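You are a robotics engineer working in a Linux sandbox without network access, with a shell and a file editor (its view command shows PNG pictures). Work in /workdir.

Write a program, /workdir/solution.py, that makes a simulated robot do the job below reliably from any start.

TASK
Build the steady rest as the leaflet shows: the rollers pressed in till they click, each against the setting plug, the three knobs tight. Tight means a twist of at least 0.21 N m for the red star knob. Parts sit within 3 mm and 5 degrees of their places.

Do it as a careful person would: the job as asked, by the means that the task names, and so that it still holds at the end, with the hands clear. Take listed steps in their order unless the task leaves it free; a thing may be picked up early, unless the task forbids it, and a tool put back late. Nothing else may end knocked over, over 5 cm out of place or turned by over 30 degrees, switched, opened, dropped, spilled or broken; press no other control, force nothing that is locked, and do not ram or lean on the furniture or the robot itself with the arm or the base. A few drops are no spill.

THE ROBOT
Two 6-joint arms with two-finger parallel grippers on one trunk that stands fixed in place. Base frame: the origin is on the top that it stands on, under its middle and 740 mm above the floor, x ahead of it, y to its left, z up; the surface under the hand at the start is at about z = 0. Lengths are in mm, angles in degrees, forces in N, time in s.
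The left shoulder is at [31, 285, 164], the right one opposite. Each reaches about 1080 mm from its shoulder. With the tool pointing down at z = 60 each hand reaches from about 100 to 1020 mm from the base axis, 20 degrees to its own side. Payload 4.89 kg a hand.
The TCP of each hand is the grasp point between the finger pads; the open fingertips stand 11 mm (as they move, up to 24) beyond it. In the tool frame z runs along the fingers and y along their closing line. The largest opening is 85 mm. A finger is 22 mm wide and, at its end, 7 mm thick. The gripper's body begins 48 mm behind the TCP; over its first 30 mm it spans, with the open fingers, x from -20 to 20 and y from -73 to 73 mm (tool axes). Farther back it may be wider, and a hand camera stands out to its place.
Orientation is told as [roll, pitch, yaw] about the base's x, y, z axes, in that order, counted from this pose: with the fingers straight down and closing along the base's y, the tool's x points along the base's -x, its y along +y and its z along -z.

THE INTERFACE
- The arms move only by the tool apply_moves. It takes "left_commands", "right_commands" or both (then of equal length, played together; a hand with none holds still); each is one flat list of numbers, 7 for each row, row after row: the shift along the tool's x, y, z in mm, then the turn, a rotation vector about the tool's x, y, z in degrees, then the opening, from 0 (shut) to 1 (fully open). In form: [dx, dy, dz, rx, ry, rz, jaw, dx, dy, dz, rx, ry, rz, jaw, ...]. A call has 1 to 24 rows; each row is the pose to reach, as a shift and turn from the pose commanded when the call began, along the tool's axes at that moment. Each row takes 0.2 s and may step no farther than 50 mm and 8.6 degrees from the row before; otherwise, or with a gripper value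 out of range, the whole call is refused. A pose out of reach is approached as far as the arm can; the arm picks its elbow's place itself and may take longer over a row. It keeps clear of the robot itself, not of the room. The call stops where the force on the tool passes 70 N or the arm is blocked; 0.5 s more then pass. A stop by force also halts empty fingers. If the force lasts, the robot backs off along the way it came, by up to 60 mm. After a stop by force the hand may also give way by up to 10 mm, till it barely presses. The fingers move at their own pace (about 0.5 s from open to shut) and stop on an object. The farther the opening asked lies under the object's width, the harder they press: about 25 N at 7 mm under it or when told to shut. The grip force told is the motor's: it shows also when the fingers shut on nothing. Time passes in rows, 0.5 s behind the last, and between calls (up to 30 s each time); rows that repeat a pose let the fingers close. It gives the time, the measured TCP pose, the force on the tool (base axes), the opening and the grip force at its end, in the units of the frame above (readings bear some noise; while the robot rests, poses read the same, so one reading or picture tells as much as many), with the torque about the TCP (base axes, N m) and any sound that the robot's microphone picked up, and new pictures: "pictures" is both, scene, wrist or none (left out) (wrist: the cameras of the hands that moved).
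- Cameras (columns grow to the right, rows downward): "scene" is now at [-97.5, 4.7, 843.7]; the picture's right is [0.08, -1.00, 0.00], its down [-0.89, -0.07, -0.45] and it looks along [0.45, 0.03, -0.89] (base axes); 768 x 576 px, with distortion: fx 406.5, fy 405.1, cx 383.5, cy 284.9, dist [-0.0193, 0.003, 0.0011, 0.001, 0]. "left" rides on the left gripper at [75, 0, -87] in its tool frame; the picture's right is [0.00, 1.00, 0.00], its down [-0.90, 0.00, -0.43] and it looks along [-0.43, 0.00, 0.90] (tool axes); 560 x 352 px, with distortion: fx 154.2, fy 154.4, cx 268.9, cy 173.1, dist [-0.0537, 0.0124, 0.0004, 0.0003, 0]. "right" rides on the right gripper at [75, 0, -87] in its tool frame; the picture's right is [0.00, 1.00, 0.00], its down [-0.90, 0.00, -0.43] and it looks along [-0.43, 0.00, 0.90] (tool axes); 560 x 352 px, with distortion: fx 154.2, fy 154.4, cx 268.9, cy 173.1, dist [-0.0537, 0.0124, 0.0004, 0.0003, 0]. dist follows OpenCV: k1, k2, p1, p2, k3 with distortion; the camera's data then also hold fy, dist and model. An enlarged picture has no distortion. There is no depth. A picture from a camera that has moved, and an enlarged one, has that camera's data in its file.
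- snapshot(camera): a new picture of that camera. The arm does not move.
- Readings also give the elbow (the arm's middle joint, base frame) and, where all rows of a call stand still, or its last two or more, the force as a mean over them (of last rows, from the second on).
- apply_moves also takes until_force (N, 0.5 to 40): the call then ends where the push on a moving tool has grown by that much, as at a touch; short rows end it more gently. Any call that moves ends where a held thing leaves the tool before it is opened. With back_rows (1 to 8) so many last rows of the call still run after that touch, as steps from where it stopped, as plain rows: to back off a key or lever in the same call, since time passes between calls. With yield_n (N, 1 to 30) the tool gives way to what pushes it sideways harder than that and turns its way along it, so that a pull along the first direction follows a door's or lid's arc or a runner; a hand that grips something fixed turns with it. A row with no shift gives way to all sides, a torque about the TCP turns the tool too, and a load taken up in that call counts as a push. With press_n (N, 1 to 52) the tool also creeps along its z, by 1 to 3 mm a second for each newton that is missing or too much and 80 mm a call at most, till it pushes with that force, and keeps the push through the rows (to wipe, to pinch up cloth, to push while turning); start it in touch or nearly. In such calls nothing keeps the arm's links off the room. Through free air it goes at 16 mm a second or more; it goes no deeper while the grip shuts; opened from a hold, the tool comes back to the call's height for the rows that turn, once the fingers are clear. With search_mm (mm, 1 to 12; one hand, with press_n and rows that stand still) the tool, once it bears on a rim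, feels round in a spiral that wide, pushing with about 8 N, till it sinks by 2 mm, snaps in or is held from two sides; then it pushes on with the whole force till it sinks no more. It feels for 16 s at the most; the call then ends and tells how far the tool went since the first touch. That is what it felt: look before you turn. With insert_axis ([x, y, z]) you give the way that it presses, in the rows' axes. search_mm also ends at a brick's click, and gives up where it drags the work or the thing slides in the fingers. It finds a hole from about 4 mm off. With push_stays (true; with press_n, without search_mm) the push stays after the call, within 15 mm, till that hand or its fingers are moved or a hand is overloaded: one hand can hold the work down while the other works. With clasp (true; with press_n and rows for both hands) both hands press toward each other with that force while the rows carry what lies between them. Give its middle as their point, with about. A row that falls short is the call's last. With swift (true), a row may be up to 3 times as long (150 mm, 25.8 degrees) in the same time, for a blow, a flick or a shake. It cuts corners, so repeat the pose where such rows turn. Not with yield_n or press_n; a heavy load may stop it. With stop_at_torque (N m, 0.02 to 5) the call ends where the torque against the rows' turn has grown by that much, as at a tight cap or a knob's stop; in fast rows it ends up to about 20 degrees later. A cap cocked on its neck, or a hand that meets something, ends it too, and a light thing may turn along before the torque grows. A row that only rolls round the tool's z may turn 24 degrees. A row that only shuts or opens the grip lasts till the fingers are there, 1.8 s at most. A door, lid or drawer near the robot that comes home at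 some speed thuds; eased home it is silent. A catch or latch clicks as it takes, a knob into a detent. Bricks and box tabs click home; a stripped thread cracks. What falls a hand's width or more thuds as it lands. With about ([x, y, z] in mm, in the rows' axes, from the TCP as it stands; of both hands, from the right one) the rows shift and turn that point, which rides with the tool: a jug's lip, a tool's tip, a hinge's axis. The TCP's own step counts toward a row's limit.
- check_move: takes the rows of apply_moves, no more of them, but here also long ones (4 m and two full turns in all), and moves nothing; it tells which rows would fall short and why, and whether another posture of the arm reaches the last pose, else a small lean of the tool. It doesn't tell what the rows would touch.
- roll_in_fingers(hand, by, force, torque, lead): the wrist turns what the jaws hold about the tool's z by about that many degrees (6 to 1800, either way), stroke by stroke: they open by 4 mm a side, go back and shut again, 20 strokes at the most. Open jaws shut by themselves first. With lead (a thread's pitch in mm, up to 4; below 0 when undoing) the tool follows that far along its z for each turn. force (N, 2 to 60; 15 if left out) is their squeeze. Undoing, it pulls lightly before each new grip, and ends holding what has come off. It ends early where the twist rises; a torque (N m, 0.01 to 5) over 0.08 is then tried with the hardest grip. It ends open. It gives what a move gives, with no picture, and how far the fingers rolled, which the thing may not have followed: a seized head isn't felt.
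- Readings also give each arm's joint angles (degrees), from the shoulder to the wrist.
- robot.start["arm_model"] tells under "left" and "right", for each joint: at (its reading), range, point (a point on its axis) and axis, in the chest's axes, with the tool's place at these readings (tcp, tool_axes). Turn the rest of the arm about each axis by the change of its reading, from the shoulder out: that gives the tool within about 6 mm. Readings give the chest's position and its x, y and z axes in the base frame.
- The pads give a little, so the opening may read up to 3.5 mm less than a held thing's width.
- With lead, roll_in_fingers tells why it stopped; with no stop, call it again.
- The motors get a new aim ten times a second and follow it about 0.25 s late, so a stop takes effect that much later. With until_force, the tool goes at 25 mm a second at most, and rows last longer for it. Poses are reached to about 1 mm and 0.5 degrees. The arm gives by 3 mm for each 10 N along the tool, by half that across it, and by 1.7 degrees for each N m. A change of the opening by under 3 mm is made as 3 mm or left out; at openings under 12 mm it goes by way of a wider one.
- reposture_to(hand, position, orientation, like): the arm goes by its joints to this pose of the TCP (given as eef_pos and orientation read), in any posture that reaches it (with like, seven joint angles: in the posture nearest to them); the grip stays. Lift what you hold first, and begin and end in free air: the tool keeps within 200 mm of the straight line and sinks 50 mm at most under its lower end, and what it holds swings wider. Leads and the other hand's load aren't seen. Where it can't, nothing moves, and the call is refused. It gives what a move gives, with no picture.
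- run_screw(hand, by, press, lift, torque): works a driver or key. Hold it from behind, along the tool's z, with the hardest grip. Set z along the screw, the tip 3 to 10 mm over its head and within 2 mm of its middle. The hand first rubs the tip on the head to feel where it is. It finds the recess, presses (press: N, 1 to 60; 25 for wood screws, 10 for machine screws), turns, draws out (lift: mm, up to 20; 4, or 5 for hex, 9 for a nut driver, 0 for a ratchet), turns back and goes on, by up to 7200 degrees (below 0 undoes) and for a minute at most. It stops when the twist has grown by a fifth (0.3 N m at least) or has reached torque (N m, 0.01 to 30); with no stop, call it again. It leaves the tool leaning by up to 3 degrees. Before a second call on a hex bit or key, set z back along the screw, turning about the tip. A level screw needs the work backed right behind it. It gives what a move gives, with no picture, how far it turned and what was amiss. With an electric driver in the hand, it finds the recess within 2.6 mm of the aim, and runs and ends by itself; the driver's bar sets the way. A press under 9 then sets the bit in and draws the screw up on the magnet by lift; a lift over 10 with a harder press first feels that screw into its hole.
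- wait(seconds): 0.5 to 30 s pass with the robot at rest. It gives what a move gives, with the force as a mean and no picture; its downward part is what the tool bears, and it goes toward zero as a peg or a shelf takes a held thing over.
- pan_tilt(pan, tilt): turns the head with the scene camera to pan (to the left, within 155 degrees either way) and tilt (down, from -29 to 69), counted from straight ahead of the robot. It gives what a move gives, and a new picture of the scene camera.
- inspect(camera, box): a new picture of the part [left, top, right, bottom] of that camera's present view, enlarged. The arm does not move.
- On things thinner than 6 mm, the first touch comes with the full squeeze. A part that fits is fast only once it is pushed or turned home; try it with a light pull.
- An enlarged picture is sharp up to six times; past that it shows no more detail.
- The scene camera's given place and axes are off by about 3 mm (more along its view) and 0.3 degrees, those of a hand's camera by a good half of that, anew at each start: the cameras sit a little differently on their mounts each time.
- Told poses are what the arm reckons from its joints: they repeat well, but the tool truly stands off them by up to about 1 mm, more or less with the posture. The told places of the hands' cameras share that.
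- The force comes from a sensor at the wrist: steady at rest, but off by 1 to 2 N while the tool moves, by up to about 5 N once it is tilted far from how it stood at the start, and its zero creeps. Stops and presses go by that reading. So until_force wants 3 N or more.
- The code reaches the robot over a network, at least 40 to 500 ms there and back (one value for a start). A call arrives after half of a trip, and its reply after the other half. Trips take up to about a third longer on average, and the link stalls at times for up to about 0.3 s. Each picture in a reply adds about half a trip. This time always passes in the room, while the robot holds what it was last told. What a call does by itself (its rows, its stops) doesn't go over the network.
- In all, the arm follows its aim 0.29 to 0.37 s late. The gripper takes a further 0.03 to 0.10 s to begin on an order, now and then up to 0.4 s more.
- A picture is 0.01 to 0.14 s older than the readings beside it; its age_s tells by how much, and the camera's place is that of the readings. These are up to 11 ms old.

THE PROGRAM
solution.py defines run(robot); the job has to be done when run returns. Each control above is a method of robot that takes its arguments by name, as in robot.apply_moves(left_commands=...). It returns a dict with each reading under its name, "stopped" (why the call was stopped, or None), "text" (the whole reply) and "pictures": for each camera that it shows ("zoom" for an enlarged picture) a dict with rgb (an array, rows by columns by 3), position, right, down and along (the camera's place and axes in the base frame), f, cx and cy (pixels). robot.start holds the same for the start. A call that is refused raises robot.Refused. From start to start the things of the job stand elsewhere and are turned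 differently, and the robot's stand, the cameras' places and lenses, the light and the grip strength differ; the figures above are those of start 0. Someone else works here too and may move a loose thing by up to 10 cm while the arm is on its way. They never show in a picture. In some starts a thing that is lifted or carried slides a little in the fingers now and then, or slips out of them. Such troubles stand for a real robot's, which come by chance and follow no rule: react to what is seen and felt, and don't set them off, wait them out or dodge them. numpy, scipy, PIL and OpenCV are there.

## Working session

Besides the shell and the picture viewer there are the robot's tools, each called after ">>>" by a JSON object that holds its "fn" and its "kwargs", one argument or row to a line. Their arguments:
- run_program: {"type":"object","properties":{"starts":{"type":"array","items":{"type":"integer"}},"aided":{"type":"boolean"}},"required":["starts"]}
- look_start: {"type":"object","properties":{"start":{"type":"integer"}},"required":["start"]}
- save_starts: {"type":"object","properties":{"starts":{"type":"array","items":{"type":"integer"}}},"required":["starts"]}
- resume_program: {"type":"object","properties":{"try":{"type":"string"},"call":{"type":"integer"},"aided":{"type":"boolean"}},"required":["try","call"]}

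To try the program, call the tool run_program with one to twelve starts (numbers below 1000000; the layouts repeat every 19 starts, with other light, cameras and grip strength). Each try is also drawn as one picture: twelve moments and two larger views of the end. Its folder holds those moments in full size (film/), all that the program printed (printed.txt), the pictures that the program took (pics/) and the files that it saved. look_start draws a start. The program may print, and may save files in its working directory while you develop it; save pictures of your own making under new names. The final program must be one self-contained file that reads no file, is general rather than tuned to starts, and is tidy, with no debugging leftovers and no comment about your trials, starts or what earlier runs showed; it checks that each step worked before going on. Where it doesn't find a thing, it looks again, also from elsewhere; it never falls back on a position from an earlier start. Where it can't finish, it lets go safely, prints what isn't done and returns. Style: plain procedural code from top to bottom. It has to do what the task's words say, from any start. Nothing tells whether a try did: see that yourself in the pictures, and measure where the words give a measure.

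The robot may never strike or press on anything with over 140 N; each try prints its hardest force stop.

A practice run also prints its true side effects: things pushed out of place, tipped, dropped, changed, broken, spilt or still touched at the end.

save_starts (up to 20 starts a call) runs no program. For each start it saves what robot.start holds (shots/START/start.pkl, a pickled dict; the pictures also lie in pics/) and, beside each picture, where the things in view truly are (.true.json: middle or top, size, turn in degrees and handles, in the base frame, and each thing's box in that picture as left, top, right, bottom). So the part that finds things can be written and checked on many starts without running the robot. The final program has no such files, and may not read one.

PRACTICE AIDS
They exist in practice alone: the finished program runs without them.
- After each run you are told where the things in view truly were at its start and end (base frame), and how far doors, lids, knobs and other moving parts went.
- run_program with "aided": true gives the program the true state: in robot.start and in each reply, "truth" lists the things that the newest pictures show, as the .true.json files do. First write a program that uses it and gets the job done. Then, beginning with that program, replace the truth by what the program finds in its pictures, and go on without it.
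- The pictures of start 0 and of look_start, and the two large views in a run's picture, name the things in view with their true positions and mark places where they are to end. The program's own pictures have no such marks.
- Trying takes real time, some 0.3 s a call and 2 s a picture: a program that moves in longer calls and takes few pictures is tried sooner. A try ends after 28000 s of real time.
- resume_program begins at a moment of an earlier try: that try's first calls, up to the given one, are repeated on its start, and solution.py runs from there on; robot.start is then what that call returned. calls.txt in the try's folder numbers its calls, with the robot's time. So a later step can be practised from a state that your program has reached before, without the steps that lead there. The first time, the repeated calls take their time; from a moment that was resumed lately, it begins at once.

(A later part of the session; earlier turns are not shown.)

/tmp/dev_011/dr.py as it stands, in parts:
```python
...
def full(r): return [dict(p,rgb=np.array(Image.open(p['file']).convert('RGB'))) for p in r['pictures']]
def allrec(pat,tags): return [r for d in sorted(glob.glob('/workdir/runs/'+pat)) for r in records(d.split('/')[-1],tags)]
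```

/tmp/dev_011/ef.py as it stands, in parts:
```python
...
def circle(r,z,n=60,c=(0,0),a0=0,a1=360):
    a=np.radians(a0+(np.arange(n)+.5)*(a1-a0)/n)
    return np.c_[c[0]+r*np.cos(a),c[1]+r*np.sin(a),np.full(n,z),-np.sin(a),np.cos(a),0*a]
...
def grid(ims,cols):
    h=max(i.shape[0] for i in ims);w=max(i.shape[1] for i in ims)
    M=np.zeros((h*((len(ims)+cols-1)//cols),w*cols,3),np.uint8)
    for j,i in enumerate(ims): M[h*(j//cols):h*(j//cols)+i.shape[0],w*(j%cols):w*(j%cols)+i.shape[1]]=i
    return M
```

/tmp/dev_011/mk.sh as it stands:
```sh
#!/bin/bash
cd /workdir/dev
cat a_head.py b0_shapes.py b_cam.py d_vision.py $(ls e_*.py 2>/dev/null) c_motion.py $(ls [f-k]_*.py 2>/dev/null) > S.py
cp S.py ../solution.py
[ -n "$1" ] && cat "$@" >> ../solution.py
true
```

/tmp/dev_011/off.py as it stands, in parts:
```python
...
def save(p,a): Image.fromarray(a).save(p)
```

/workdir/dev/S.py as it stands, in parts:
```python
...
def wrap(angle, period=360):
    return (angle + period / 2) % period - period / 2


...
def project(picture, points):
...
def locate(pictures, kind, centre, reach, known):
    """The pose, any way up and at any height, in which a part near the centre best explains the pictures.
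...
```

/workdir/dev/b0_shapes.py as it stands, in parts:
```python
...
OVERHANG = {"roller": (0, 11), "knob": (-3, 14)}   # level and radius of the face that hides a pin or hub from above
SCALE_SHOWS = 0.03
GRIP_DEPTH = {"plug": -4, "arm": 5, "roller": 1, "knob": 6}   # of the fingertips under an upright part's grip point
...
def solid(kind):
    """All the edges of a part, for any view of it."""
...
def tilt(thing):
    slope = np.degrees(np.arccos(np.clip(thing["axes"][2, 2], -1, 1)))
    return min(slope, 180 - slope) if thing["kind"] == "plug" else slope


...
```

```bash
cd /workdir/dev; cat g_look.py h_handle.py
```

```text
# ---------------------------------------------------------------- looking round

def park(world):
    """Swings the working hand back, out of the scene camera's view."""
    hand = world["hand"]
    if hand:
        require(travel(world, hand, high_pose(hand, 0)), "the hand can't get back")
        swing(hand, 140 * SIDE[hand["name"]])
        world["hand"] = None


def survey(world):
    """Finds the frame, the rack, the leaflet and the loose parts with the scene camera."""
    park(world)
    robot, middle, reach = world["robot"], np.array([320.0, 0.0]), (400, 600)
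    view = robot.pan_tilt(pan=0, tilt=62)["pictures"]["scene"]
    pictures = [view] + [enlarge(robot, "scene", view, square((325, y), 320, 0) * [1.1, 1, 1]) for y in (230, -270)]
    frame = match(pictures, [resting("frame", middle, yaw) for yaw in range(-60, 60, 3)], reach, 2.0)[0]
    require(frame["score"] > 0.25, "the frame is not in view")
    frame = refine(pictures[1:], frame, [3, 3, 0, 0, 0, 3], spans=(3, 2, 2))
    behind = point_of(frame, [180, 0, 0])
    leaflet = match(pictures, [resting("leaflet", behind, yaw) for yaw in range(-25, 26)], (150, 300), 2.0)[0]
    rack = match(pictures, [resting("rack", middle, yaw) for yaw in range(0, 180, 4)], reach, 2.0)[0]
    rack = refine(pictures[1:], rack, [3, 3, 0, 0, 0, 3], spans=(3, 2, 2))
    world["fixed"] = [frame] + [thing for thing in (leaflet, rack) if thing["score"] > 0.5]
    world["loose"] = [part for kind in PARTS for part in spot(pictures, kind, middle, reach)
                      if 110 < apart(part["at"], frame["at"]) < WORK_RADIUS]
    log("survey", [show(t) for t in world["fixed"] + world["loose"]])  # DBG
    for hand in world["hands"].values():
        if hand["frame"]:
            anchor(world, hand["frame"])


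def anchor(world, frame):
    """Shifts what the scene camera saw, so that its frame stands where a hand's camera found it."""
    shift = frame["at"] - world["fixed"][0]["at"]
    for thing in world["fixed"] + world["loose"]:
        thing["at"] = thing["at"] + shift


def calibrate(world, hand):
    """Measures the frame, and how the hand's camera sits on its mount, in views from three sides."""
    frame, pictures = world["fixed"][0], []
    zero = wrist_zero(hand, np.array([*frame["at"], 0, 0]))
    for yaw in zero + np.array([0, -110, 110]):
        if travel(world, hand, np.array([*(frame["at"] + 45 * heading(yaw))[:2], 165, yaw, 0])):
            pictures.append(hand_picture(hand, frame["at"], 112))
    require(len(pictures) > 1, "the frame is out of reach")
    seen = np.concatenate([match([picture], [frame], 30, 1.0)[0]["at"][:2] - frame["at"][:2] for picture in pictures])
    sums = np.vstack([np.c_[np.eye(2), -(view_axes(picture).T @ hand["eye_axes"])[:2, :2]] for picture in pictures])
    rough = np.insert(np.linalg.lstsq(sums, seen, rcond=None)[0], [2] * 4 + [4] * 4, 0)
    frame, edges = shifted(frame, rough, np.eye(3)), outline(frame, pictures[0]["position"])

    def model(values):
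        moved = shifted(frame, values, np.eye(3))
        return [(remount(picture, hand, rough[6:] + values[6:12]), placed(edges, moved["axes"], moved["at"]))
                for picture in steadied(pictures, values[12:])]

    spread = [3, 3, 0, 0, 0, 3] + [2, 2, 3, 0.2, 0.2, 0.2] + [0.4] * 2 * len(pictures)
    values, support = fit_edges(pictures, model, spread, (8, 6, 4, 3, 2, 2))
    log("calib", hand["name"], support, rough[6:8], rough[6:] + values[6:12], values[12:])  # DBG
    require(support > 0.55, "the frame can't be made out")
    hand["mount"], hand["frame"] = rough[6:] + values[6:12], shifted(frame, values, np.eye(3))
    anchor(world, hand["frame"])


def use_hand(world, name):
    """Makes that hand the working one."""
    hand = world["hands"][name]
    if world["hand"] is not hand:
        park(world)
        world["hand"] = hand
        hand["opening"] = 45.0
        require(swing(hand, 0), "the hand was stopped on its way")
    if hand["frame"] is None:
        calibrate(world, hand)
    return hand


def look_at(world, hand, centre, radius, count):
    """Pictures of a place from different sides. Of two, the first is from as straight above as can be."""
    rows, pictures, options = obstacles(world), [], []
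    for shift, way in [(0, 0)] + [(shift, way) for shift in (55, 110) for way in range(0, 360, 45)]:
        for yaw in range(0, 360, 30):
            pose = np.array([*(centre + shift * heading(way))[:2], centre[2] + max(95, 30 + radius), yaw, 0])
            eye = pose[:3] + tool_axes(pose) @ hand["eye"]
            x, y, z = (centre - eye) @ tool_axes(pose)
            if -0.7 < x / z < 0.25 and abs(y / z) < 0.6 and abs(wrist_turn(hand, pose)) < 165:
                options.append((unwound(hand, pose), eye, shift))

    def merit(option):
        pose, eye, shift = option
        others = [apart(eye, picture["position"]) for picture in pictures]
        spread = min(130, *others) if others else -abs(apart(eye, centre) - (0 if count == 2 else 75))
        return spread - shift / 3 - abs(pose[3] - hand["pose"][3]) / 8

    hand["opening"] = 85.0 if count > 2 else 45.0
    options = [option for option in options if clearance(rows, hand, option[0], hand["opening"]) > 6]
    while options and len(pictures) < count:
        options.sort(key=merit)
        pose, eye, _ = options.pop()
        if travel(world, hand, pose):
            pictures.append(hand_picture(hand, centre, radius))
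            options = [option for option in options if apart(option[1], eye) > 40]
    return pictures


def hands_for(world, at):
    """The hands' names, the likelier one for that place first."""
    current = world["hand"]["name"] if world["hand"] else "right"
    return sorted([current, OTHER[current]], key=lambda name: not 250 < apart(at, world["hands"][name]["base"]) < 850)


def views_of(world, centre, radius, count):
    """Pictures of a place from whichever hand can get to see it; none if neither can."""
    for name in hands_for(world, centre):
        pictures = look_at(world, use_hand(world, name), centre, radius, count)
        if len(pictures) > 1:
            return pictures
    return []


def upright_part(world, guess):
    """The part as it stands upright on the mat or in the rack near the guess, or None."""
    kind = guess["kind"]
    pictures = views_of(world, guess["at"], 62 if kind == "arm" else 42, 2)
    if not pictures:
        return None
    rec("identify", pictures, kind=kind, near=guess["at"], truth=TRUTH(world))  # DBG
    part = match(pictures[:1], spun(resting(kind, guess["at"])), 20, 0.5)[0]
    fits = [refine(pictures, dict(part, at=part["at"] + floor * UP), [3, 3, 0, 0, 0, 5])
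            for floor in ((0, RACK_FLOOR) if kind == "roller" else (0,))]
    part = max(fits, key=lambda fit: fit["support"])
    log("  ident", show(part), scale_marks(pictures, part) if kind == "arm" else "")  # DBG
    if part["support"] > 0.66 and (kind != "arm" or scale_marks(pictures, part) > SCALE_SHOWS):
        return part
    return None


def stray_part(world, kind, centre):
    """A part that isn't known yet, however and wherever it rests round the centre, or None."""
    known = world["fixed"][2:] + world["loose"] + list(world["built"].values())
    part = {"at": np.array([centre[0], centre[1], 25.0])}
    for radius, reach in ((120, 110), (62 if kind == "arm" else 45, 20)):
        pictures = views_of(world, part["at"], radius, 3)
        if not pictures:
            return None
        rec("stray", pictures, kind=kind, centre=part["at"], reach=reach, known=known, truth=TRUTH(world))  # DBG
        part = locate(pictures, kind, part["at"], reach, known)
        log("  stray", reach, show(part))  # DBG
        if part["score"] < 0.45:
            return None
    return part


def find_part(world, kind):
    """Measures a loose part of that kind. One that is missing is first looked for where it may have
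    fallen; if no other is left, the whole bench is searched."""
    frame = world["fixed"][0]
    guesses = sorted((part for part in world["loose"] if part["kind"] == kind),
                     key=lambda part: part.get("rank", 0) + apart(part["at"], frame["at"])
                     - (1000 * part.get("score", 0) if kind == "plug" else 0))
    wanted = (1 if kind == "plug" else len(STATIONS)) - sum(key[0] == kind for key in world["built"])
    part = None
    while part is None:
        if world["hints"] and len(guesses) < wanted:
            part = stray_part(world, kind, world["hints"].pop(0))
        elif guesses:
            guess = guesses.pop(0)
            part = upright_part(world, guess)
            world["loose"] = [other for other in world["loose"] if other is not guess]
            part = part or stray_part(world, kind, guess["at"])
        else:
            require(world["unsearched"], f"no loose {kind} is to be found")
            place = min(world["unsearched"], key=lambda place: apart(place, frame["at"]))
            world["unsearched"].remove(place)
            if apart(place, frame["at"]) < WORK_RADIUS - 60:
                part = stray_part(world, kind, place)
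    world["loose"].append(part)
    return part


# ---------------------------------------------------------------- taking parts and putting them down

def require_grip(hand):
    if hand["held"] and hand["width"] < 5:
        kind, hand["held"] = hand["held"]["kind"], None
        raise Setback(f"the {kind} slipped out of the fingers")


def in_hand(hand, pose=None):
    """The held part in the base frame, at the measured pose or at the given one."""
    at, axes = (hand["at"], hand["axes"]) if pose is None else (pose[:3], tool_axes(pose))
    return dict(hand["held"], at=at + axes @ hand["held"]["at"], axes=axes @ hand["held"]["axes"])


def hold(hand, part):
    """Keeps where a part lies in the hand."""
    hand["held"] = dict(part, at=hand["axes"].T @ (part["at"] - hand["at"]), axes=hand["axes"].T @ part["axes"])


def extent(part, direction):
    """How wide a part is in a direction."""
    local, size = np.abs(direction @ part["axes"]), SIZE[part["kind"]]
    return local @ size if part["kind"] == "arm" else np.hypot(*local[:2]) * size[0] + local[2] * size[2]


def grasp_at(point, yaw, pitch, depth):
    """The pose with the pads over the point and the fingertips that far under it, short of the bench."""
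    pose = np.array([0, 0, 0, yaw, pitch], float)
    axes = tool_axes(pose)
    pose[:2] = (point - axes @ [0, 0, FINGER_LENGTH - 8])[:2]
    pose[2] = max(point[2] - depth, 1.5) - axes[2, 2] * FINGER_LENGTH + 11 * abs(axes[2, 0])
    return pose


def grip_yaws(part):
    """The yaws at which the fingers close across a part."""
    if part["kind"] == "arm":
        along = part["axes"][:, 0 if abs(part["axes"][2, 0]) < 0.8 else 2]
    elif 20 < tilt(part) < 160:
        along = part["axes"][:, 2]
    else:
        return range(0, 360, 15)
    return bearing(along) + np.array([0, 180])


def working_grasps(part):
    """Grasps from straight above, in which an upright part is put on the frame."""
    point = point_of(part, GRIP_POINT[part["kind"]])
    return [grasp_at(point, yaw, 0, GRIP_DEPTH[part["kind"]]) for yaw in grip_yaws(part)]


def turning_grasps(part):
    """Leaning grasps from which the hand turns a part up by as much as a quarter: the side that it comes from goes on top."""
    kind, yaws = part["kind"], grip_yaws(part)
    if len(yaws) == 2 and kind != "plug" and (kind != "arm" or abs(part["axes"][2, 0]) >= 0.8):
        yaws = yaws[:1]
    point, pitch = point_of(part, BULK[kind]), LEAN * min(tilt(part), 90) / 90
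    return [grasp_at(point + heading(yaw) * max(0, 14.4 - extent(part, heading(yaw)) / 2), yaw, pitch, 13) for yaw in yaws]


def shifting_grasps(part):
    """Any grasps that serve to take a part from where it is to a free spot."""
    point, yaws = point_of(part, BULK[part["kind"]]), list(grip_yaws(part))[::1]
    if part["kind"] != "arm" and abs(tilt(part) - 90) < 15:
        yaws += [yaw + 90 for yaw in yaws]
    options = []
    for yaw in yaws:
        length = extent(part, heading(yaw))
        for share in (0, -0.2, 0.2, -0.35, 0.35):
            rise = part["axes"][2, 0] * (part["axes"][:, 0] @ heading(yaw)) if length > 60 else 0
            options.append((point + share * length * (heading(yaw) + rise * UP), yaw))
    return [grasp_at(point, yaw, pitch, depth + abs(pitch) / 10) for point, yaw in options
            for pitch in (0, -30, 30, LEAN) for depth in ((7, 4, 1, -2) if pitch == 0 else (7,))]


def opening_for(part, pose):
    return extent(part, tool_axes(pose)[:, 1]) + 10


def best_grasp(world, hand, part, poses):
    """The best of the grasps that the hand can reach, or None: roomy, upright, well down over the
    part's middle, with little turning, and unlike those that have failed."""
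    rows, ranked, middle = obstacles(world, but=part), [], point_of(part, BULK[part["kind"]])
    for pose in poses:
        room, wound = clearance(rows, hand, pose, opening_for(part, pose)), abs(wrist_turn(hand, pose))
        if room > (1 if pose[4] else -1) and wound < (135 if pose[4] else 170):
            pad = pose[:3] + tool_axes(pose) @ [0, 0, FINGER_LENGTH - 8]
            turning = abs(unwound(hand, pose)[3] - hand["pose"][3]) + wound + 10 * abs(pose[4])
            failures = sum(apart(pose, other) < 15 and abs(wrap(pose[3] - other[3], 180)) < 25 for other in world["failed"])
            ranked.append((turning / 100 + np.linalg.norm(pad - middle) / 1.5 - min(room, 10) + 5 * failures, pose))
    ranked.sort(key=lambda option: option[0])
    return next((unwound(hand, pose) for _, pose in ranked[::1 + len(ranked) // 60] if route(world, hand, pose)), None)


def choose_grasp(world, part, grasps):
    """A hand that can get at the part with one of grasps(hand, part), and that grasp; or None, None."""
    for name in hands_for(world, part["at"]):
        hand = use_hand(world, name)
        grasp = best_grasp(world, hand, part, grasps(hand, part))
        if grasp is not None:
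            return hand, grasp
    return None, None


def take(world, hand, part, grasp):
    """Goes down on the grasp, shuts the fingers and lifts the part."""
    hand["opening"] = opening_for(part, grasp)
    require(travel(world, hand, raised(grasp, 65)), f"there is no way to the {part['kind']}")
    world["failed"].append(grasp)
    move(hand, grasp, step=5.0, until_force=5)
    require(hand["at"][2] < grasp[2] + 4, f"the fingers came down on something by the {part['kind']}")
    set_opening(hand, 0.0)
    log("  take", part["kind"], grasp, hand["at"] - grasp[:3], hand["width"], hand["force"])  # DBG
    require(hand["width"] > 5, f"the fingers missed the {part['kind']}")
    hold(hand, part)
    hand["held"]["at"][1] = 0.0
    world["loose"] = [other for other in world["loose"] if other is not part]
    lifted = move(hand, raised(hand["pose"], 15), step=5.0, until_force=15)
    require_grip(hand)
    if not lifted:
        let_go(hand)
        raise Setback(f"the {part['kind']} is caught")
    world["failed"].pop()


def let_go(hand, rise=30.0):
    """Opens the fingers a little and draws them straight up."""
    hand["held"] = None
    set_opening(hand, min(85.0, hand["width"] + 12))
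    move(hand, raised(hand["pose"], rise), step=10.0)


def set_down(world, hand, pitch, next_grasps=None):
    """Puts the held part on a free spot of the mat, the hand at that pitch, so that one of next_grasps can follow."""
    rows, spots = obstacles(world), []
    for x in range(170, 480, 25):
        for y in range(-400, 401, 25):
            room = gap(rows, np.array([[x, y, 0, SIZE[hand["held"]["kind"]][0] / 2]]))
            if room > 25 and 340 < apart((x, y), hand["base"]) < 760:
                spots.append((apart((x, y), hand["at"]) / 6 - min(room, 60), x, y))
    for _, x, y in sorted(spots)[:60:2]:
        zero = wrist_zero(hand, np.array([x, y, 0, 0, 0]))
        for yaw in sorted(zero + np.arange(-120, 121, 30), key=lambda yaw: abs(yaw - hand["pose"][3])):
            pose = np.array([x, y, 0, yaw, pitch], float)
            pose[:3] += [x, y, extent(in_hand(hand, pose), UP) / 2] - in_hand(hand, pose)["at"]
            part = in_hand(hand, pose)
            if clearance(rows, hand, pose, 45) < 12:
                continue
            if next_grasps and best_grasp(world, hand, part, next_grasps(hand, part)) is None:
                continue
            if travel(world, hand, raised(pose, 15)):
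                lower(hand, pose[2] + 5, 3, step=2.5)
                lower(hand, pose[2] - 10, 3, step=0.7)
                require_grip(hand)
                log("  set down", pose, hand["at"], hand["force"])  # DBG
                world["loose"].append(dict(in_hand(hand), rank=-1000))
                let_go(hand, 40)
                return
    raise Setback("there is no free spot on the mat")


def fetch(world, kind, suits=lambda hand, part, grasp: True):
    """Takes an upright part of that kind in a grasp that suits. A part that lies, stands on its head
    or can't be taken so is first turned, or put on a free spot."""
    def useful_grasps(hand, part):
        if tilt(part) < 20:
            return [pose for pose in working_grasps(part) if suits(hand, part, pose)]
        return turning_grasps(part)

    for _ in range(8):
        part = find_part(world, kind)
        hand, grasp = None, None
        if part["at"][2] < extent(part, UP) / 2 + 7:
            hand, grasp = choose_grasp(world, part, useful_grasps)
        if hand:
            take(world, hand, part, grasp)
            if tilt(part) < 20:
                return hand
            set_down(world, hand, grasp[4] * (1 - 90 / LEAN), useful_grasps)
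        else:
            hand, grasp = choose_grasp(world, part, lambda hand, part: shifting_grasps(part))
            if hand is None:
                part["rank"] = 1000
                continue
            take(world, hand, part, grasp)
            set_down(world, hand, grasp[4], useful_grasps)
    raise Setback(f"the {kind} can't be got at")


def fit_held(picture, part, axes):
    """Where the picture shows a held part. Unless it has clearly slid, it keeps its height and lean."""
    rec("held", [picture], part=part, axes=axes)  # DBG
    if part["kind"] == "knob":
        part = dict(part, axes=match([picture], spun(part), 8, 0.3)[0]["axes"])
    arm = part["axes"] @ GRIP_POINT[part["kind"]]
    guesses = [shifted(part, np.array([0, 0, 0, 0, lean, 0]), axes) for lean in (0, -8, 8, -16, 16)]
    guesses = [dict(guess, at=guess["at"] + arm - guess["axes"] @ GRIP_POINT[part["kind"]]) for guess in guesses]
    kept = refine([picture], part, [2, 1, 0, 0, 0, 3], axes)
    slid = [refine([picture], guess, [3, 1, 3, 0, 6, 3], axes) for guess in (kept, match([picture], guesses, 12, 0.3)[0])]
    best = max(slid, key=lambda fit: fit["support"])
    change = lambda f: (axes.T @ (f["at"] - part["at"]), np.degrees(Rotation.from_matrix(f["axes"] @ part["axes"].T).as_rotvec() @ axes[:, 1]), f["support"])  # DBG
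    log("  held", part["kind"], *change(kept), "|", *change(best))  # DBG
    return best if best["support"] > kept["support"] + 0.06 else kept


def measure_held(hand):
    """Measures how the part lies in the fingers now."""
    part = in_hand(hand)
    kind = part["kind"]
    picture = hand_picture(hand, point_of(part, [0, 0, SIZE[kind][2] / 2 - 5]), 45 if kind == "arm" else 28)
    part = fit_held(picture, part, hand["axes"])
    require(part["support"] > 0.4 and tilt(part) < 25, f"the {kind} has shifted in the fingers")
    hold(hand, part)
```

```bash
cd /workdir/dev; cat i_build.py x_drop.py; cat t5.py dr.py ed.py
```

```text
# ---------------------------------------------------------------- building

def seat_of(hand, kind, angle):
    """Where a part is put on the frame, as this hand sees the frame."""
    radius, foot = {"plug": (0, SOCKET_FLOOR), "arm": (STUD_RADIUS - 14, RING_TOP),
                    "roller": (STUD_RADIUS - 14 + HOLE[0], RING_TOP + 3), "knob": (STUD_RADIUS, RING_TOP + 14)}[kind]
    yaw = bearing(hand["frame"]["axes"][:, 0]) + angle
    seat = resting(kind, hand["frame"]["at"] + radius * heading(yaw), yaw)
    return dict(seat, at=seat["at"] + foot * UP)


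def pose_to_seat(hand, seat, yaw):
    """The pose, of about that yaw, which puts the held part on the seat."""
    held = hand["held"]
    pose = np.array([0, 0, 0, yaw, np.degrees(np.arctan2(held["axes"][0, 2], -held["axes"][2, 2]))])
    if held["kind"] == "arm":
        pose[3] += bearing(seat["axes"][:, 0]) - bearing(tool_axes(pose) @ held["axes"][:, 0])
    pose[:3] = seat["at"] - tool_axes(pose) @ held["at"]
    return unwound(hand, pose)


def yaw_at(hand, seat):
    """A yaw for working at a roller: the fingers close across the arm, the camera outward if the wrist allows."""
    pose = np.array([*seat["at"], bearing(seat["axes"][:, 0]) + 180, 0])
    return unwound(hand, pose)[3] if abs(wrist_turn(hand, pose)) < 165 else unwound(hand, pose - [0, 0, 0, 180, 0])[3]


def bring_over(world, hand, seat, yaw, height):
    """Carries the part to that height over its seat and measures how it lies in the fingers."""
    require(travel(world, hand, raised(pose_to_seat(hand, seat, yaw), height)), "the frame is out of reach")
    measure_held(hand)


def insert(hand, seat, yaw, depth, play, force):
    """Lowers the held part by depth into its seat; True if it gets within play of it."""
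    pose = pose_to_seat(hand, seat, yaw)
    move(hand, at_height(pose, hand["pose"][2]), raised(pose, depth + 2.5), step=5.0, settle=1, until_force=force)
    centre_over(hand, pose)
    off = hand["at"] - pose[:3]  # DBG
    lower(hand, pose[2] - 5, force, step=1.0)
    require_grip(hand)
    log("  insert", seat["kind"], off, hand["at"] - pose[:3], hand["force"])  # DBG
    return hand["at"][2] - pose[2] < play


def feel_in(hand, seat, yaw, play):
    """Feels round on the rim for the way in; True if the part gets within play of its seat."""
    robot = hand["robot"]
    note(hand, robot.apply_moves(**rows_for(hand, [hand["pose"]] * 3), press_n=6, search_mm=3))
    note(hand, robot.apply_moves(**rows_for(hand, [hand["pose"]] * 6), press_n=1))
    adopt_reading(hand)
    log("  feel", hand["at"] - pose_to_seat(hand, seat, yaw)[:3], hand["force"])  # DBG
    require_grip(hand)
    return hand["at"][2] - pose_to_seat(hand, seat, yaw)[2] < play


def fit_seated(pictures, seat):
    """The part on or by its seat as the pictures show it, and how far it stands above the seat; or None."""
    rec("seat", pictures, seat=seat)  # DBG
    guesses = spun(seat) if seat["kind"] == "knob" else [seat]
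    level = refine(pictures, match(pictures[:1], guesses, 10, 0.5)[0], [3, 3, 0, 0, 0, 3])
    free = refine(pictures, level, [3, 3, 4, 3, 3, 3])
    log("  seat", show(level), level["at"] - seat["at"], "| dz", free["at"][2] - seat["at"][2], "tilt", tilt(free), "u", free["support"])  # DBG
    if free["support"] > 0.45 and abs(free["at"][2] - seat["at"][2]) < 2.5 and tilt(free) < 4:
        return level
    return None


def check_seat(world, hand, seat):
    """The part on the seat as two views show it, or None."""
    pictures = look_at(world, hand, seat["at"], 55 if seat["kind"] == "arm" else 35, 2)
    require(len(pictures) > 1, "there is no room to look")
    return fit_seated(pictures, seat)


def set_plug(world, _):
    hand = fetch(world, "plug")
    seat = seat_of(hand, "plug", 0)
    yaw = wrist_zero(hand, np.array([*seat["at"], 0, 0]))
    bring_over(world, hand, seat, yaw, 30)
    require(insert(hand, seat, yaw, 14, 2.5, 8) or feel_in(hand, seat, yaw, 2.5), "the plug doesn't go into the socket")
    let_go(hand)
    plug = check_seat(world, hand, seat)
    require(plug and apart(plug["at"], seat["at"]) < 2.5, "the plug doesn't sit in the socket")
    world["built"]["plug", 0] = plug


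def set_arm(world, angle):
    def suits(hand, part, grasp):
        seat = seat_of(hand, "arm", angle)
        yaw = grasp[3] + bearing(seat["axes"][:, 0]) - bearing(part["axes"][:, 0])
        return abs(wrist_turn(hand, np.array([*point_of(seat, GRIP_POINT["arm"]), yaw, 0]))) < 168

    hand = fetch(world, "arm", suits)
    seat = seat_of(hand, "arm", angle)
    bring_over(world, hand, seat, 0, 35)
    require(insert(hand, seat, 0, 22, 3, 5) or feel_in(hand, seat, 0, 3), "the arm doesn't go over its stud")
    let_go(hand)
    arm = check_seat(world, hand, seat)
    require(arm and apart(arm["at"], seat["at"]) < 7, "the arm doesn't lie between its rails")
    world["built"]["arm", angle] = arm


def press_till_click(hand):
    """Presses down harder and harder till the roller clicks, and eases off again."""
    touch = hand["pose"]
    for depth in np.arange(3, 10, 1.5):
        if "snap" in hand["heard"] or touch[2] - hand["at"][2] > 3.5:
            break
        move(hand, raised(touch, -depth), step=1.5, settle=1)
        log("  press", depth, hand["at"] - touch[:3], hand["force"], hand["heard"])  # DBG
    move(hand, at_height(touch, hand["at"][2]))
    return "snap" in hand["heard"]


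def set_roller(world, angle):
    hand = fetch(world, "roller")
    arm = world["built"]["arm", angle]
    seat = dict(arm, kind="roller", at=point_of(arm, HOLE) + UP)
    yaw = yaw_at(hand, seat)
    bring_over(world, hand, seat, yaw, 36)
    picture = hand_picture(hand, point_of(arm, [-15, 0, 7]), 36)
    seen = refine([picture], match([picture], [arm], 8, 0.4)[0], [2, 2, 0, 0, 0, 2])
    log("  arm", show(seen), point_of(seen, HOLE) - point_of(arm, HOLE))  # DBG
    require(seen["support"] > 0.4, "the arm's hole can't be made out")
    seat["at"] = point_of(seen, HOLE) + UP
    hand["heard"] = ""
    require(insert(hand, seat, yaw, 11, 4.5, 6) or feel_in(hand, seat, yaw, 4.5), "the roller doesn't go into its hole")
    clicked = press_till_click(hand)
    let_go(hand)
    if not clicked:
        hand["opening"] = 0.0
        require(travel(world, hand, np.array([*seat["at"][:2], seat["at"][2] + 45, yaw, 0])), "the roller is out of reach")
        lower(hand, seat["at"][2] + 30, 3, step=1.0)
        clicked = press_till_click(hand)
        hand["opening"] = 30.0
        move(hand, raised(hand["pose"], 30))
    roller = check_seat(world, hand, seat)
    require(roller and clicked, "the roller didn't click")
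    world["built"]["roller", angle] = roller


def measure_gaps(world, hand):
    """How far each roller stands off the plug, as seen from straight above."""
    built = world["built"]
    plug = built["plug", 0]
    zero = wrist_zero(hand, np.array([*plug["at"], 0, 0]))
    poses = [np.array([*(plug["at"] + 75 * heading(yaw))[:2], 135, yaw, 0]) for yaw in zero + np.array([90, -90, 0, 140])]
    require(any(travel(world, hand, pose) for pose in sorted(poses, key=lambda pose: abs(pose[3] - hand["pose"][3]))), "there is no room to look")
    picture = hand_picture(hand, plug["at"] + 15 * UP, 48)
    rec("gaps", [picture], built=built)  # DBG
    for key in [("plug", 0)] + [("roller", angle) for angle in STATIONS]:
        part = refine([picture], match([picture], [built[key]], 9, 0.4)[0], [2, 2, 0, 0, 0, 0])
        require(part["support"] > 0.4, f"the {key[0]} can't be made out")
        built[key] = part
    gaps = {angle: apart(built["roller", angle]["at"], built["plug", 0]["at"]) - ROLLER_RADIUS for angle in STATIONS}
    log("  gaps", np.array(list(gaps.values())), "plug", built["plug", 0]["at"] - hand["frame"]["at"], [built[k]["support"] for k in built if k[0] in ("plug", "roller")])  # DBG
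    return gaps


def slide_to_plug(world, hand, angle, gap):
    """Takes a roller and slides it, with its arm, till it touches the plug."""
    roller = world["built"]["roller", angle]
    inward = -heading(bearing(hand["frame"]["axes"][:, 0]) + angle)
    yaw = yaw_at(hand, dict(roller, axes=turn("z", bearing(-inward))))
    grasp = np.array([*roller["at"][:2], working_grasps(roller)[0][2], yaw, 0])
    hand["opening"] = 32.0
    require(travel(world, hand, raised(grasp, 25)), "the roller is out of reach")
    require(move(hand, grasp, step=5.0, until_force=5), "the fingers came down on something by the roller")
    set_opening(hand, 0.0)
    before = hand["at"]  # DBG
    move(hand, slid(hand["pose"], (gap + 1.3) * inward), step=1.0, settle=1, until_force=12)
    log("  slide", gap, (hand["at"] - before) @ inward, hand["force"], hand["stopped"] is not None)  # DBG
    let_go(hand)


def close_gaps(world, _):
    hand = use_hand(world, world["hand"]["name"] if world["hand"] else "right")
    for _ in range(4):
        gaps = measure_gaps(world, hand)
        if max(gaps.values()) < TOUCHING:
            return
        for angle, gap in gaps.items():
            if gap >= TOUCHING:
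                slide_to_plug(world, hand, angle, gap)
    raise Setback("a roller stands off the plug")


def set_knob(world, angle):
    hand = fetch(world, "knob")
    seat = seat_of(hand, "knob", angle)
    yaw = wrist_zero(hand, np.array([*seat["at"], 0, 0])) + 140
    bring_over(world, hand, seat, yaw, 30)
    require(insert(hand, seat, yaw, 8, 10, 3), "the knob doesn't get to its stud")
    start = hand["pose"]
    middle = tool_axes(start) @ hand["held"]["at"]
    stroke = [start + [*(middle - turn("z", -by) @ middle - (1 + by * PITCH / 360) * UP), -by, 0] for by in range(0, 281, 20)]
    move(hand, *stroke, turn_step=8.0)
    log("  stroke", hand["at"] - start[:3], hand["force"])  # DBG
    turned = hand["pose"]
    caught = not move(hand, raised(turned, 5), step=0.5, until_force=5)
    log("  pull", caught, hand["at"] - start[:3], hand["force"])  # DBG
    require_grip(hand)
    require(caught, "the knob's thread didn't catch")
    move(hand, raised(turned, 1), settle=1)
    hand["held"] = None
    for _ in range(3):
        reply = hand["robot"].roll_in_fingers(hand=hand["name"], by=1800, force=15, torque=0.3, lead=PITCH)
        note(hand, reply)
        log("  roll", reply["stopped"], reply.get("fingers rolled"), hand["at"] - start[:3], hand["force"])  # DBG
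        if reply["stopped"]:
            break
    adopt_reading(hand)
    hand["opening"] = hand["width"]
    move(hand, raised(hand["pose"], 30), step=10.0)
    knob = check_seat(world, hand, seat)
    require(knob and reply["stopped"], "the knob isn't tight")
    world["built"]["knob", angle] = knob


def recover(world):
    """Frees the hand, and looks round again."""
    hand, places = world["hand"], []
    if hand:
        places = [hand["at"]]
        if hand["held"] and move(hand, raised(hand["pose"], 25), step=5.0, until_force=15):
            set_down(world, hand, hand["pose"][4])
        else:
            let_go(hand)
    survey(world)
    world["hints"] = places + [world["fixed"][0]["at"]]


def run(robot):
    world = {"robot": robot, "hands": {name: new_hand(robot, name) for name in SIDE}, "hand": None,
             "fixed": [], "loose": [], "built": {}, "hints": [], "unsearched": [], "failed": []}
    for name, hand in world["hands"].items():
        swing(hand, 140 * SIDE[name])
    steps = [("the plug", set_plug, 0)]
    steps += [(f"arm {number}", set_arm, angle) for number, angle in enumerate(STATIONS, 1)]
    steps += [(f"roller {number}", set_roller, angle) for number, angle in enumerate(STATIONS, 1)]
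    steps += [("the rollers against the plug", close_gaps, 0)]
    steps += [(f"knob {number}", set_knob, angle) for number, angle in enumerate(STATIONS, 1)]
    fresh = False
    while steps:
        name, step, angle = steps[0]
        world["unsearched"] = [(x, y) for x in range(50, 650, 180) for y in range(-540, 541, 180)]
        for _ in range(ATTEMPTS):
            try:
                if not fresh:
                    recover(world)
                fresh = True
                log(name)  # DBG
                step(world, angle)
                break
            except (Setback, robot.Refused) as setback:
                print(f"{name}: {setback}")
                log(f"SETBACK {name}: {setback}")  # DBG
                fresh = False
        else:
            break
        steps.pop(0)
    if not steps: measure_gaps(world, world["hand"])  # DBG
    if world["hand"] and world["hand"]["held"]:
        set_down(world, world["hand"], 0)
    park(world)
    print("Not done: " + ", ".join(name for name, _, _ in steps) if steps else "The steady rest is built.")


def run(robot):
    world = {"robot": robot, "hands": {name: new_hand(robot, name) for name in SIDE}, "hand": None,
             "fixed": [], "loose": [], "built": {}, "hints": [], "unsearched": [], "failed": []}
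    rng = np.random.default_rng(int(robot.start["left_eef_pos"][0] * 10) + 1)
    for name, hand in world["hands"].items():
        swing(hand, 140 * SIDE[name])
    recover(world)
    steps = [("plug", set_plug, 0)] + [("arm", set_arm, a) for a in STATIONS] + [("roller", set_roller, 60), ("roller", None, 0), ("knob", None, 0), ("knob", None, 0)]
    for kind, step, angle in steps:
        world["unsearched"] = [(x, y) for x in range(50, 650, 180) for y in range(-540, 541, 180)]
        dropped = False
        for attempt in range(5):
            try:
                if attempt:
                    recover(world)
                log("STEP", kind, angle)
                if not dropped:
                    hand = fetch(world, kind)
                    frame = world["fixed"][0]
                    for _ in range(20):
                        on = rng.random() < 0.65
                        at = frame["at"] + (rng.uniform(20, 125) if on else rng.uniform(160, 220)) * heading(rng.uniform(0, 360))
                        pose = np.array([at[0], at[1], rng.uniform(95, 125) if on else rng.uniform(70, 100), 0, rng.choice([0, 0, -30, 30, 50])])
                        pose[3] = wrist_zero(hand, pose) + rng.uniform(-100, 100)
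                        if at[0] < frame["at"][0] + 100 and clearance(obstacles(world), hand, pose, 60) > 2 and travel(world, hand, pose):
                            break
                    hand["held"] = None
                    set_opening(hand, 60.0)
                    dropped = True
                    log("DROP", pose)
                    raise Setback("dropped")
                if step:
                    step(world, angle)
                else:
                    hand = fetch(world, kind)
                    measure_held(hand)
                    set_down(world, hand, 0)
                    world["loose"][-1]["rank"] = 0
                log("DONE", kind)
                break
            except (Setback, robot.Refused) as e:
                log("SETBACK", kind, e)
        else:
            log("GAVE UP", kind)
            break
import sys,time
from dr import *
from loc import *
from ef import grid
NAMES = {'setting plug': 'plug', 'slotted arm': 'arm', 'bronze roller': 'roller', 'red star knob': 'knob'}
R=allrec('012_*',['drop'])
def draw(p,t):
    im=p['rgb'].copy(); e=solid(t['kind'])[0]; s=(p['position']-t['at'])@t['axes']
    a,b=e[:,6:9]@s>0,e[:,9:12]@s>0; e=e[(a!=b)|(a&(e[:,12]>0))]
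    for u in project(p,e[:,:3]@t['axes'].T+t['at']):
        if abs(u).max()<2000: cv2.circle(im,tuple(int(round(16*a)) for a in u),20,(0,255,255),-1,cv2.LINE_AA,4)
    return im
if __name__=='__main__':
  kinds=sys.argv[1].split(','); mode=sys.argv[2]; ims=[]
  for i,r in enumerate(R):
    if r['kind'] not in kinds or len(r['pictures'])<4: continue
    P=full(r); k=r['kind']; true=np.array(r['true']['centre']); t0=time.time()
    known=list(r['built'].values())+[t for t in r['fixed'] if t['kind']=='rack']+[t for t in r['loose'] if t['kind']==k]
    P=P[0::2] if mode=='w' else P[1::2]
    t=locate(P,k,r['centre'] if mode=='w' else true+[5,-5,0],100 if mode=='w' else 20,known)
    others=[np.array(x['centre']) for x in r['truth'] if NAMES.get(x['name'])==k]+[true]
    d=min((t['at']-o for o in others),key=np.linalg.norm); same=np.linalg.norm(t['at']-true-d)<3
    bad=np.linalg.norm(d)>4 or (same and abs(wrap(tilt(t)-r['true']['tilt'],180 if k=='arm' else 360))>12 and abs(tilt(t)+r['true']['tilt']-180)>(12 if k in('arm','plug') else -1))
    print(i,k,d.round(1),f"z{true[2]:.0f} t{tilt(t):.0f}/{r['true']['tilt'] if same else '?'} e{t['score']:.2f} c{t['support']:.2f} {time.time()-t0:.1f}s",'BAD' if bad else '')
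    if bad:
        for p in P[:2]:
            im=draw(p,t); cv2.putText(im,str(i),(5,20),0,0.7,(255,255,0),2); ims.append(cv2.resize(im,None,fx=.7,fy=.7,interpolation=cv2.INTER_AREA))
  if ims: Image.fromarray(grid(ims[:16],4)).save(f'../view/{kinds[0]}.png')
import pickle,glob,numpy as np
from PIL import Image
def records(run,tags=None):
    F=sorted(glob.glob(f'/workdir/runs/{run}/pics/*_zoom.png'),key=lambda f:int(f.split('/')[-1].split('_')[0]))
    out=[]
    try: f=open(f'/workdir/runs/{run}/rec.pkl','rb')
    except FileNotFoundError: return out
    while True:
        try: r=pickle.load(f)
        except EOFError: break
        if tags and r['tag'] not in tags: continue
        r['run']=run
        for p in r['pictures']: p['file']=F[p['id']]
        out.append(r)
    return out
def full(r): return [dict(p,rgb=np.array(Image.open(p['file']).convert('RGB'))) for p in r['pictures']]
def allrec(pat,tags): return [r for d in sorted(glob.glob('/workdir/runs/'+pat)) for r in records(d.split('/')[-1],tags)]
def sub(f,a,b,n=1):
    s=open(f).read()
    assert s.count(a)>=1,(f,a[:60])
    assert n==0 or s.count(a)==n,(f,a[:60],s.count(a))
    open(f,'w').write(s.replace(a,b))
def fn(f,name,new):
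    """replace top-level function name by text new ('' deletes)"""
    import re
    s=open(f).read()
    m=re.search(r'^def '+name+r'\(.*?(?=^def |^# -----|\Z)',s,re.S|re.M)
    assert m,(f,name)
    tail='\n\n' if m.end()<len(s) or s.endswith('\n\n\n') else ''
    t=new.strip('\n')+'\n'+tail if new.strip() else ''
    open(f,'w').write(s[:m.start()]+t+s[m.end():])
```

```bash
cd /workdir/dev; sed -i 's/^SCALE_SHOWS = 0.03/SCALE_SHOWS = 0.08/' b0_shapes.py; ./mk.sh
cat > lint.py <<'E'
import ast,sys,builtins,re
src=open(sys.argv[1]).read(); t=ast.parse(src)
top=set()
for n in t.body:
    if isinstance(n,(ast.FunctionDef,ast.ClassDef)): top.add(n.name)
    elif isinstance(n,ast.Assign):
        for x in n.targets:
            for y in ast.walk(x):
                if isinstance(y,ast.Name): top.add(y.id)
    elif isinstance(n,(ast.Import,ast.ImportFrom)):
        for a in n.names: top.add(a.asname or a.name)
used=set()
for n in t.body:
    loc=set()
    for y in ast.walk(n):
        if isinstance(y,ast.Name) and isinstance(y.ctx,ast.Store): loc.add(y.id)
        if isinstance(y,ast.arg): loc.add(y.arg)
        if isinstance(y,ast.FunctionDef) and y is not n: loc.add(y.name)
        if isinstance(y,ast.ExceptHandler) and y.name: loc.add(y.name)
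    loads={y.id for y in ast.walk(n) if isinstance(y,ast.Name) and isinstance(y.ctx,ast.Load)}
    for u in loads:
        if u not in loc and u not in top and not hasattr(builtins,u): print('undefined',u,'in',getattr(n,'name',n.lineno))
    if isinstance(n,ast.FunctionDef):
        for v in loc-loads:
            if v!='_': print('unused local',v,'in',n.name)
        for v in loc&top: print('shadow',v,'in',n.name)
    used|=loads
print('unused top:',sorted(top-used-{'run'}))
print('long:',[i+1 for i,l in enumerate(src.split('\n')) if len(l)>120 and '# DBG' not in l])
E
python lint.py S.py; grep -v '# DBG' S.py > /tmp/f.py; python lint.py /tmp/f.py; wc /tmp/f.py
cat > t5.py <<'E'
import sys,time
from dr import *
from S import *
from ef import grid
NAMES = {'setting plug': 'plug', 'slotted arm': 'arm', 'bronze roller': 'roller', 'red star knob': 'knob'}
def draw(p,t):
    im=p['rgb'].copy(); e=solid(t['kind']); s=(p['position']-t['at'])@t['axes']
    a,b=e[:,6:9]@s>0,e[:,9:12]@s>0; e=e[(a!=b)|(a&(e[:,12]>0))]
    for u in project(p,e[:,:3]@t['axes'].T+t['at']):
        if abs(u).max()<2000: cv2.circle(im,tuple(int(round(16*a)) for a in u),20,(0,255,255),-1,cv2.LINE_AA,4)
    return im
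if __name__=='__main__':
  R=allrec('012_*',['drop'])
  kinds=sys.argv[1].split(','); mode=sys.argv[2]; ims=[]
  for i,r in enumerate(R):
    if r['kind'] not in kinds or len(r['pictures'])<4: continue
    P=full(r); k=r['kind']; true=np.array(r['true']['centre']); t0=time.time()
    known=list(r['built'].values())+[t for t in r['fixed'] if t['kind']=='rack']+[t for t in r['loose'] if t['kind']==k]
    P=P[0::2] if mode=='w' else P[1::2]
    t=locate(P,k,r['centre'] if mode=='w' else true+[5,-5,0],100 if mode=='w' else 20,known)
    others=[np.array(x['centre']) for x in r['truth'] if NAMES.get(x['name'])==k]+[true]
    d=min((t['at']-o for o in others),key=np.linalg.norm); same=np.linalg.norm(t['at']-true-d)<3
    bad=np.linalg.norm(d)>4 or (same and abs(wrap(tilt(t)-r['true']['tilt'],180 if k=='arm' else 360))>12 and abs(tilt(t)+r['true']['tilt']-180)>(12 if k in('arm','plug') else -1))
    print(i,k,d.round(1),f"z{true[2]:.0f} t{tilt(t):.0f}/{r['true']['tilt'] if same else '?'} e{t['score']:.2f} {time.time()-t0:.1f}s",'BAD' if bad else '')
    if bad:
        for p in P[:2]:
            im=draw(p,t); cv2.putText(im,str(i),(5,20),0,0.7,(255,255,0),2); ims.append(cv2.resize(im,None,fx=.7,fy=.7,interpolation=cv2.INTER_AREA))
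  if ims: Image.fromarray(grid(ims[:16],4)).save(f'../view/{kinds[0]}.png')
E
(python t5.py plug,arm n > /tmp/a.txt 2>&1 & python t5.py roller,knob n > /tmp/b.txt 2>&1; wait); cat /tmp/a.txt /tmp/b.txt
```

```text
shadow slid in fit_held
shadow gap in slide_to_plug
shadow gap in close_gaps
unused top: []
long: [475, 484, 502, 995, 1000, 1031, 1141, 1290, 1305, 1306, 1354]
shadow slid in fit_held
shadow gap in slide_to_plug
shadow gap in close_gaps
unused top: []
long: [468, 477, 495, 978, 983, 1014, 1121, 1261, 1276, 1277, 1321]
 1385  8766 67337 /tmp/f.py
0 plug [ 1.7 -3.1  0.4] z15 t82/90 e0.53 8.5s 
1 arm [ 0.6  0.4 -0.6] z39 t2/0 e0.88 4.6s 
2 arm [ 1.9  1.1 -3.9] z44 t12/18 e0.73 5.8s BAD
3 arm [0.1 0.2 0.2] z53 t2/0 e0.81 3.9s 
8 plug [  0.7  -2.1 -13.9] z47 t87/90 e0.44 6.4s BAD
9 arm [ 0.8 -3.3 -2.3] z13 t169/172 e0.61 2.2s BAD
10 arm [ 0.6 -1.8  2.3] z39 t10/0 e0.57 4.2s 
16 arm [ 0.   0.4 -1.2] z39 t3/2 e0.94 4.9s 
17 arm [-0.5  1.5 -0.8] z39 t174/180 e0.85 4.1s 
28 arm [ 0.4 -0.3  2.2] z7 t175/180 e0.95 3.9s 
29 arm [-0.2 -0.7  1.4] z7 t3/0 e0.97 5.2s 
35 arm [ 0.4 -0.  -0.8] z42 t163/161 e0.87 4.7s 
36 arm [ 0.8  0.5 -1.3] z11 t93/90 e0.92 4.4s 
41 plug [ 0.3 -3.7 -0.6] z15 t87/90 e0.51 9.8s 
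42 arm [-0.   0.5  0.8] z7 t6/0 e0.88 4.6s 
43 arm [-0.9 -0.9  0.2] z39 t169/180 e0.86 4.1s 
47 plug [ 0.   0.2 -0.1] z58 t0/0 e0.64 8.4s 
48 arm [-0.2  0.4  0.1] z7 t4/0 e0.94 4.7s 
49 arm [-0.3 -0.5  0.8] z7 t170/180 e0.92 3.4s 
50 arm [-1.3  0.1  0.3] z39 t9/0 e0.91 3.1s 
55 arm [ 0.3 -0.4  0.2] z7 t177/180 e0.98 2.5s 
56 arm [-0.5  0.2 -0. ] z39 t9/0 e0.92 3.1s 
61 arm [  1.2 -21.4  48.7] z7 t100/0 e0.66 3.1s BAD
62 arm [ 0.8 -0.3 -0.9] z53 t1/0 e0.67 4.4s 
69 arm [-0.1  0.5  0.9] z39 t3/0 e0.92 4.5s 
70 arm [-0.9  0.3 -0.3] z39 t3/0 e0.92 4.4s 
4 knob [ 0.6 -0.8 -7.2] z44 t1/180 e1.03 8.3s BAD
5 roller [-0.  -0.   0.3] z44 t178/180 e0.90 5.4s 
6 knob [1.2 0.3 1.4] z13 t61/62 e0.84 4.4s 
11 roller [  1.   -0.7 -14.9] z44 t12/180 e0.42 4.3s BAD
13 knob [  3.7   2.7 -18.2] z59 t67/67 e0.51 9.2s BAD
14 knob [  7.2  -3.3 -21.8] z38 t15/108 e0.47 4.5s BAD
15 knob [ -6.6  -0.9 -25.3] z47 t81/90 e0.51 7.3s BAD
18 roller [-1.6 -1.4 -4.6] z34 t90/110 e0.58 4.7s BAD
19 knob [-0.2  0.5  0.7] z13 t60/62 e0.76 4.7s 
20 roller [0.6 0.6 0.9] z11 t84/90 e0.83 4.8s 
21 knob [0.7 0.  4. ] z44 t88/90 e0.70 7.4s BAD
22 knob [ 0.5  0.  -9. ] z12 t1/180 e0.98 7.2s BAD
23 roller [ 0.5  0.8 -0.6] z9 t58/59 e0.75 5.3s 
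24 roller [-0.5  0.1  0.6] z12 t178/180 e0.92 4.8s 
25 roller [-1.1  0.3 -0.1] z12 t177/180 e0.85 3.8s 
26 knob [-0.8  0.3  1.3] z13 t61/62 e0.86 9.4s 
27 knob [-0.7 -0.1 -1.5] z12 t2/0 e0.94 9.9s 
30 roller [-1.  -2.6  0.5] z44 t12/0 e0.83 3.7s 
31 knob [ 0.2 -0.8  2.4] z15 t88/90 e0.74 7.3s 
32 roller [ 0.3 -0.2  1.4] z11 t89/90 e0.75 5.1s 
33 knob [ 0.5 -0.6  1.9] z13 t61/62 e0.77 4.6s 
34 roller [ 1.5 -0.8 -1.2] z11 t81/90 e0.76 2.5s 
37 roller [ 0.8  0.1 -0.9] z11 t91/90 e0.74 2.5s 
38 knob [-1.  -0.5 -1. ] z12 t9/0 e0.95 3.9s 
39 knob [ 1.4 -0.  -9.1] z12 t3/180 e1.02 2.6s BAD
40 knob [ 1.  -0.3  0.4] z44 t1/0 e0.97 3.9s 
44 knob [-0.9  0.9  1.5] z15 t88/90 e0.74 4.0s 
45 roller [-0.2  0.1 -1.8] z12 t178/180 e0.71 2.5s 
46 knob [-0.9 -0.4 -7.8] z44 t3/180 e0.95 4.0s BAD
51 roller [-0.5 -0.4 -0.4] z9 t62/59 e0.70 2.5s 
52 knob [-0.9 -0.1  6.1] z15 t91/90 e0.75 3.9s BAD
53 knob [-0.6  0.3  0.8] z42 t49/51 e0.82 4.0s 
54 knob [-0.6  0.5 -1. ] z44 t1/0 e1.00 3.9s 
57 roller [ 0.3 -0.3  0.2] z44 t2/0 e0.96 2.4s 
58 knob [ 0.8 -0.6 -0.3] z12 t1/0 e1.00 3.8s 
59 roller [ 1.3  0.1 -0.1] z22 t4/0 e0.95 2.4s 
60 knob [ 0.9 -0.4 -0.6] z42 t38/38 e0.94 3.8s 
63 roller [ 0.3  0.5 -0.1] z12 t178/180 e0.92 2.4s 
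64 knob [0.4 0.2 3.4] z15 t88/90 e0.74 3.8s 
65 roller [1.  0.1 0.5] z38 t78/76 e0.75 2.4s 
66 knob [  2.5   1.1 -17.5] z12 t9/180 e0.50 4.0s BAD
67 knob [  7.9   1.9 -35.8] z70 t90/48 e0.30 3.8s BAD
68 roller [  5.3   1.3 -13. ] z12 t179/180 e0.61 1.6s BAD
71 roller [ 1.5 -0.   0.2] z44 t12/0 e0.71 2.4s 
72 knob [ 0.2 -0.2 -0.4] z49 t105/104 e0.54 3.9s 
73 roller [-0.3  0.5 -0.3] z16 t147/144 e0.84 2.4s 
74 knob [ 0.8 -0.9  5. ] z54 t92/? e0.63 3.9s BAD
75 knob [-0.4 -0.4  3.6] z15 t93/90 e0.73 3.9s 
76 roller [ 0.7  2.9 -3.4] z34 t88/109 e0.60 2.4s BAD
```

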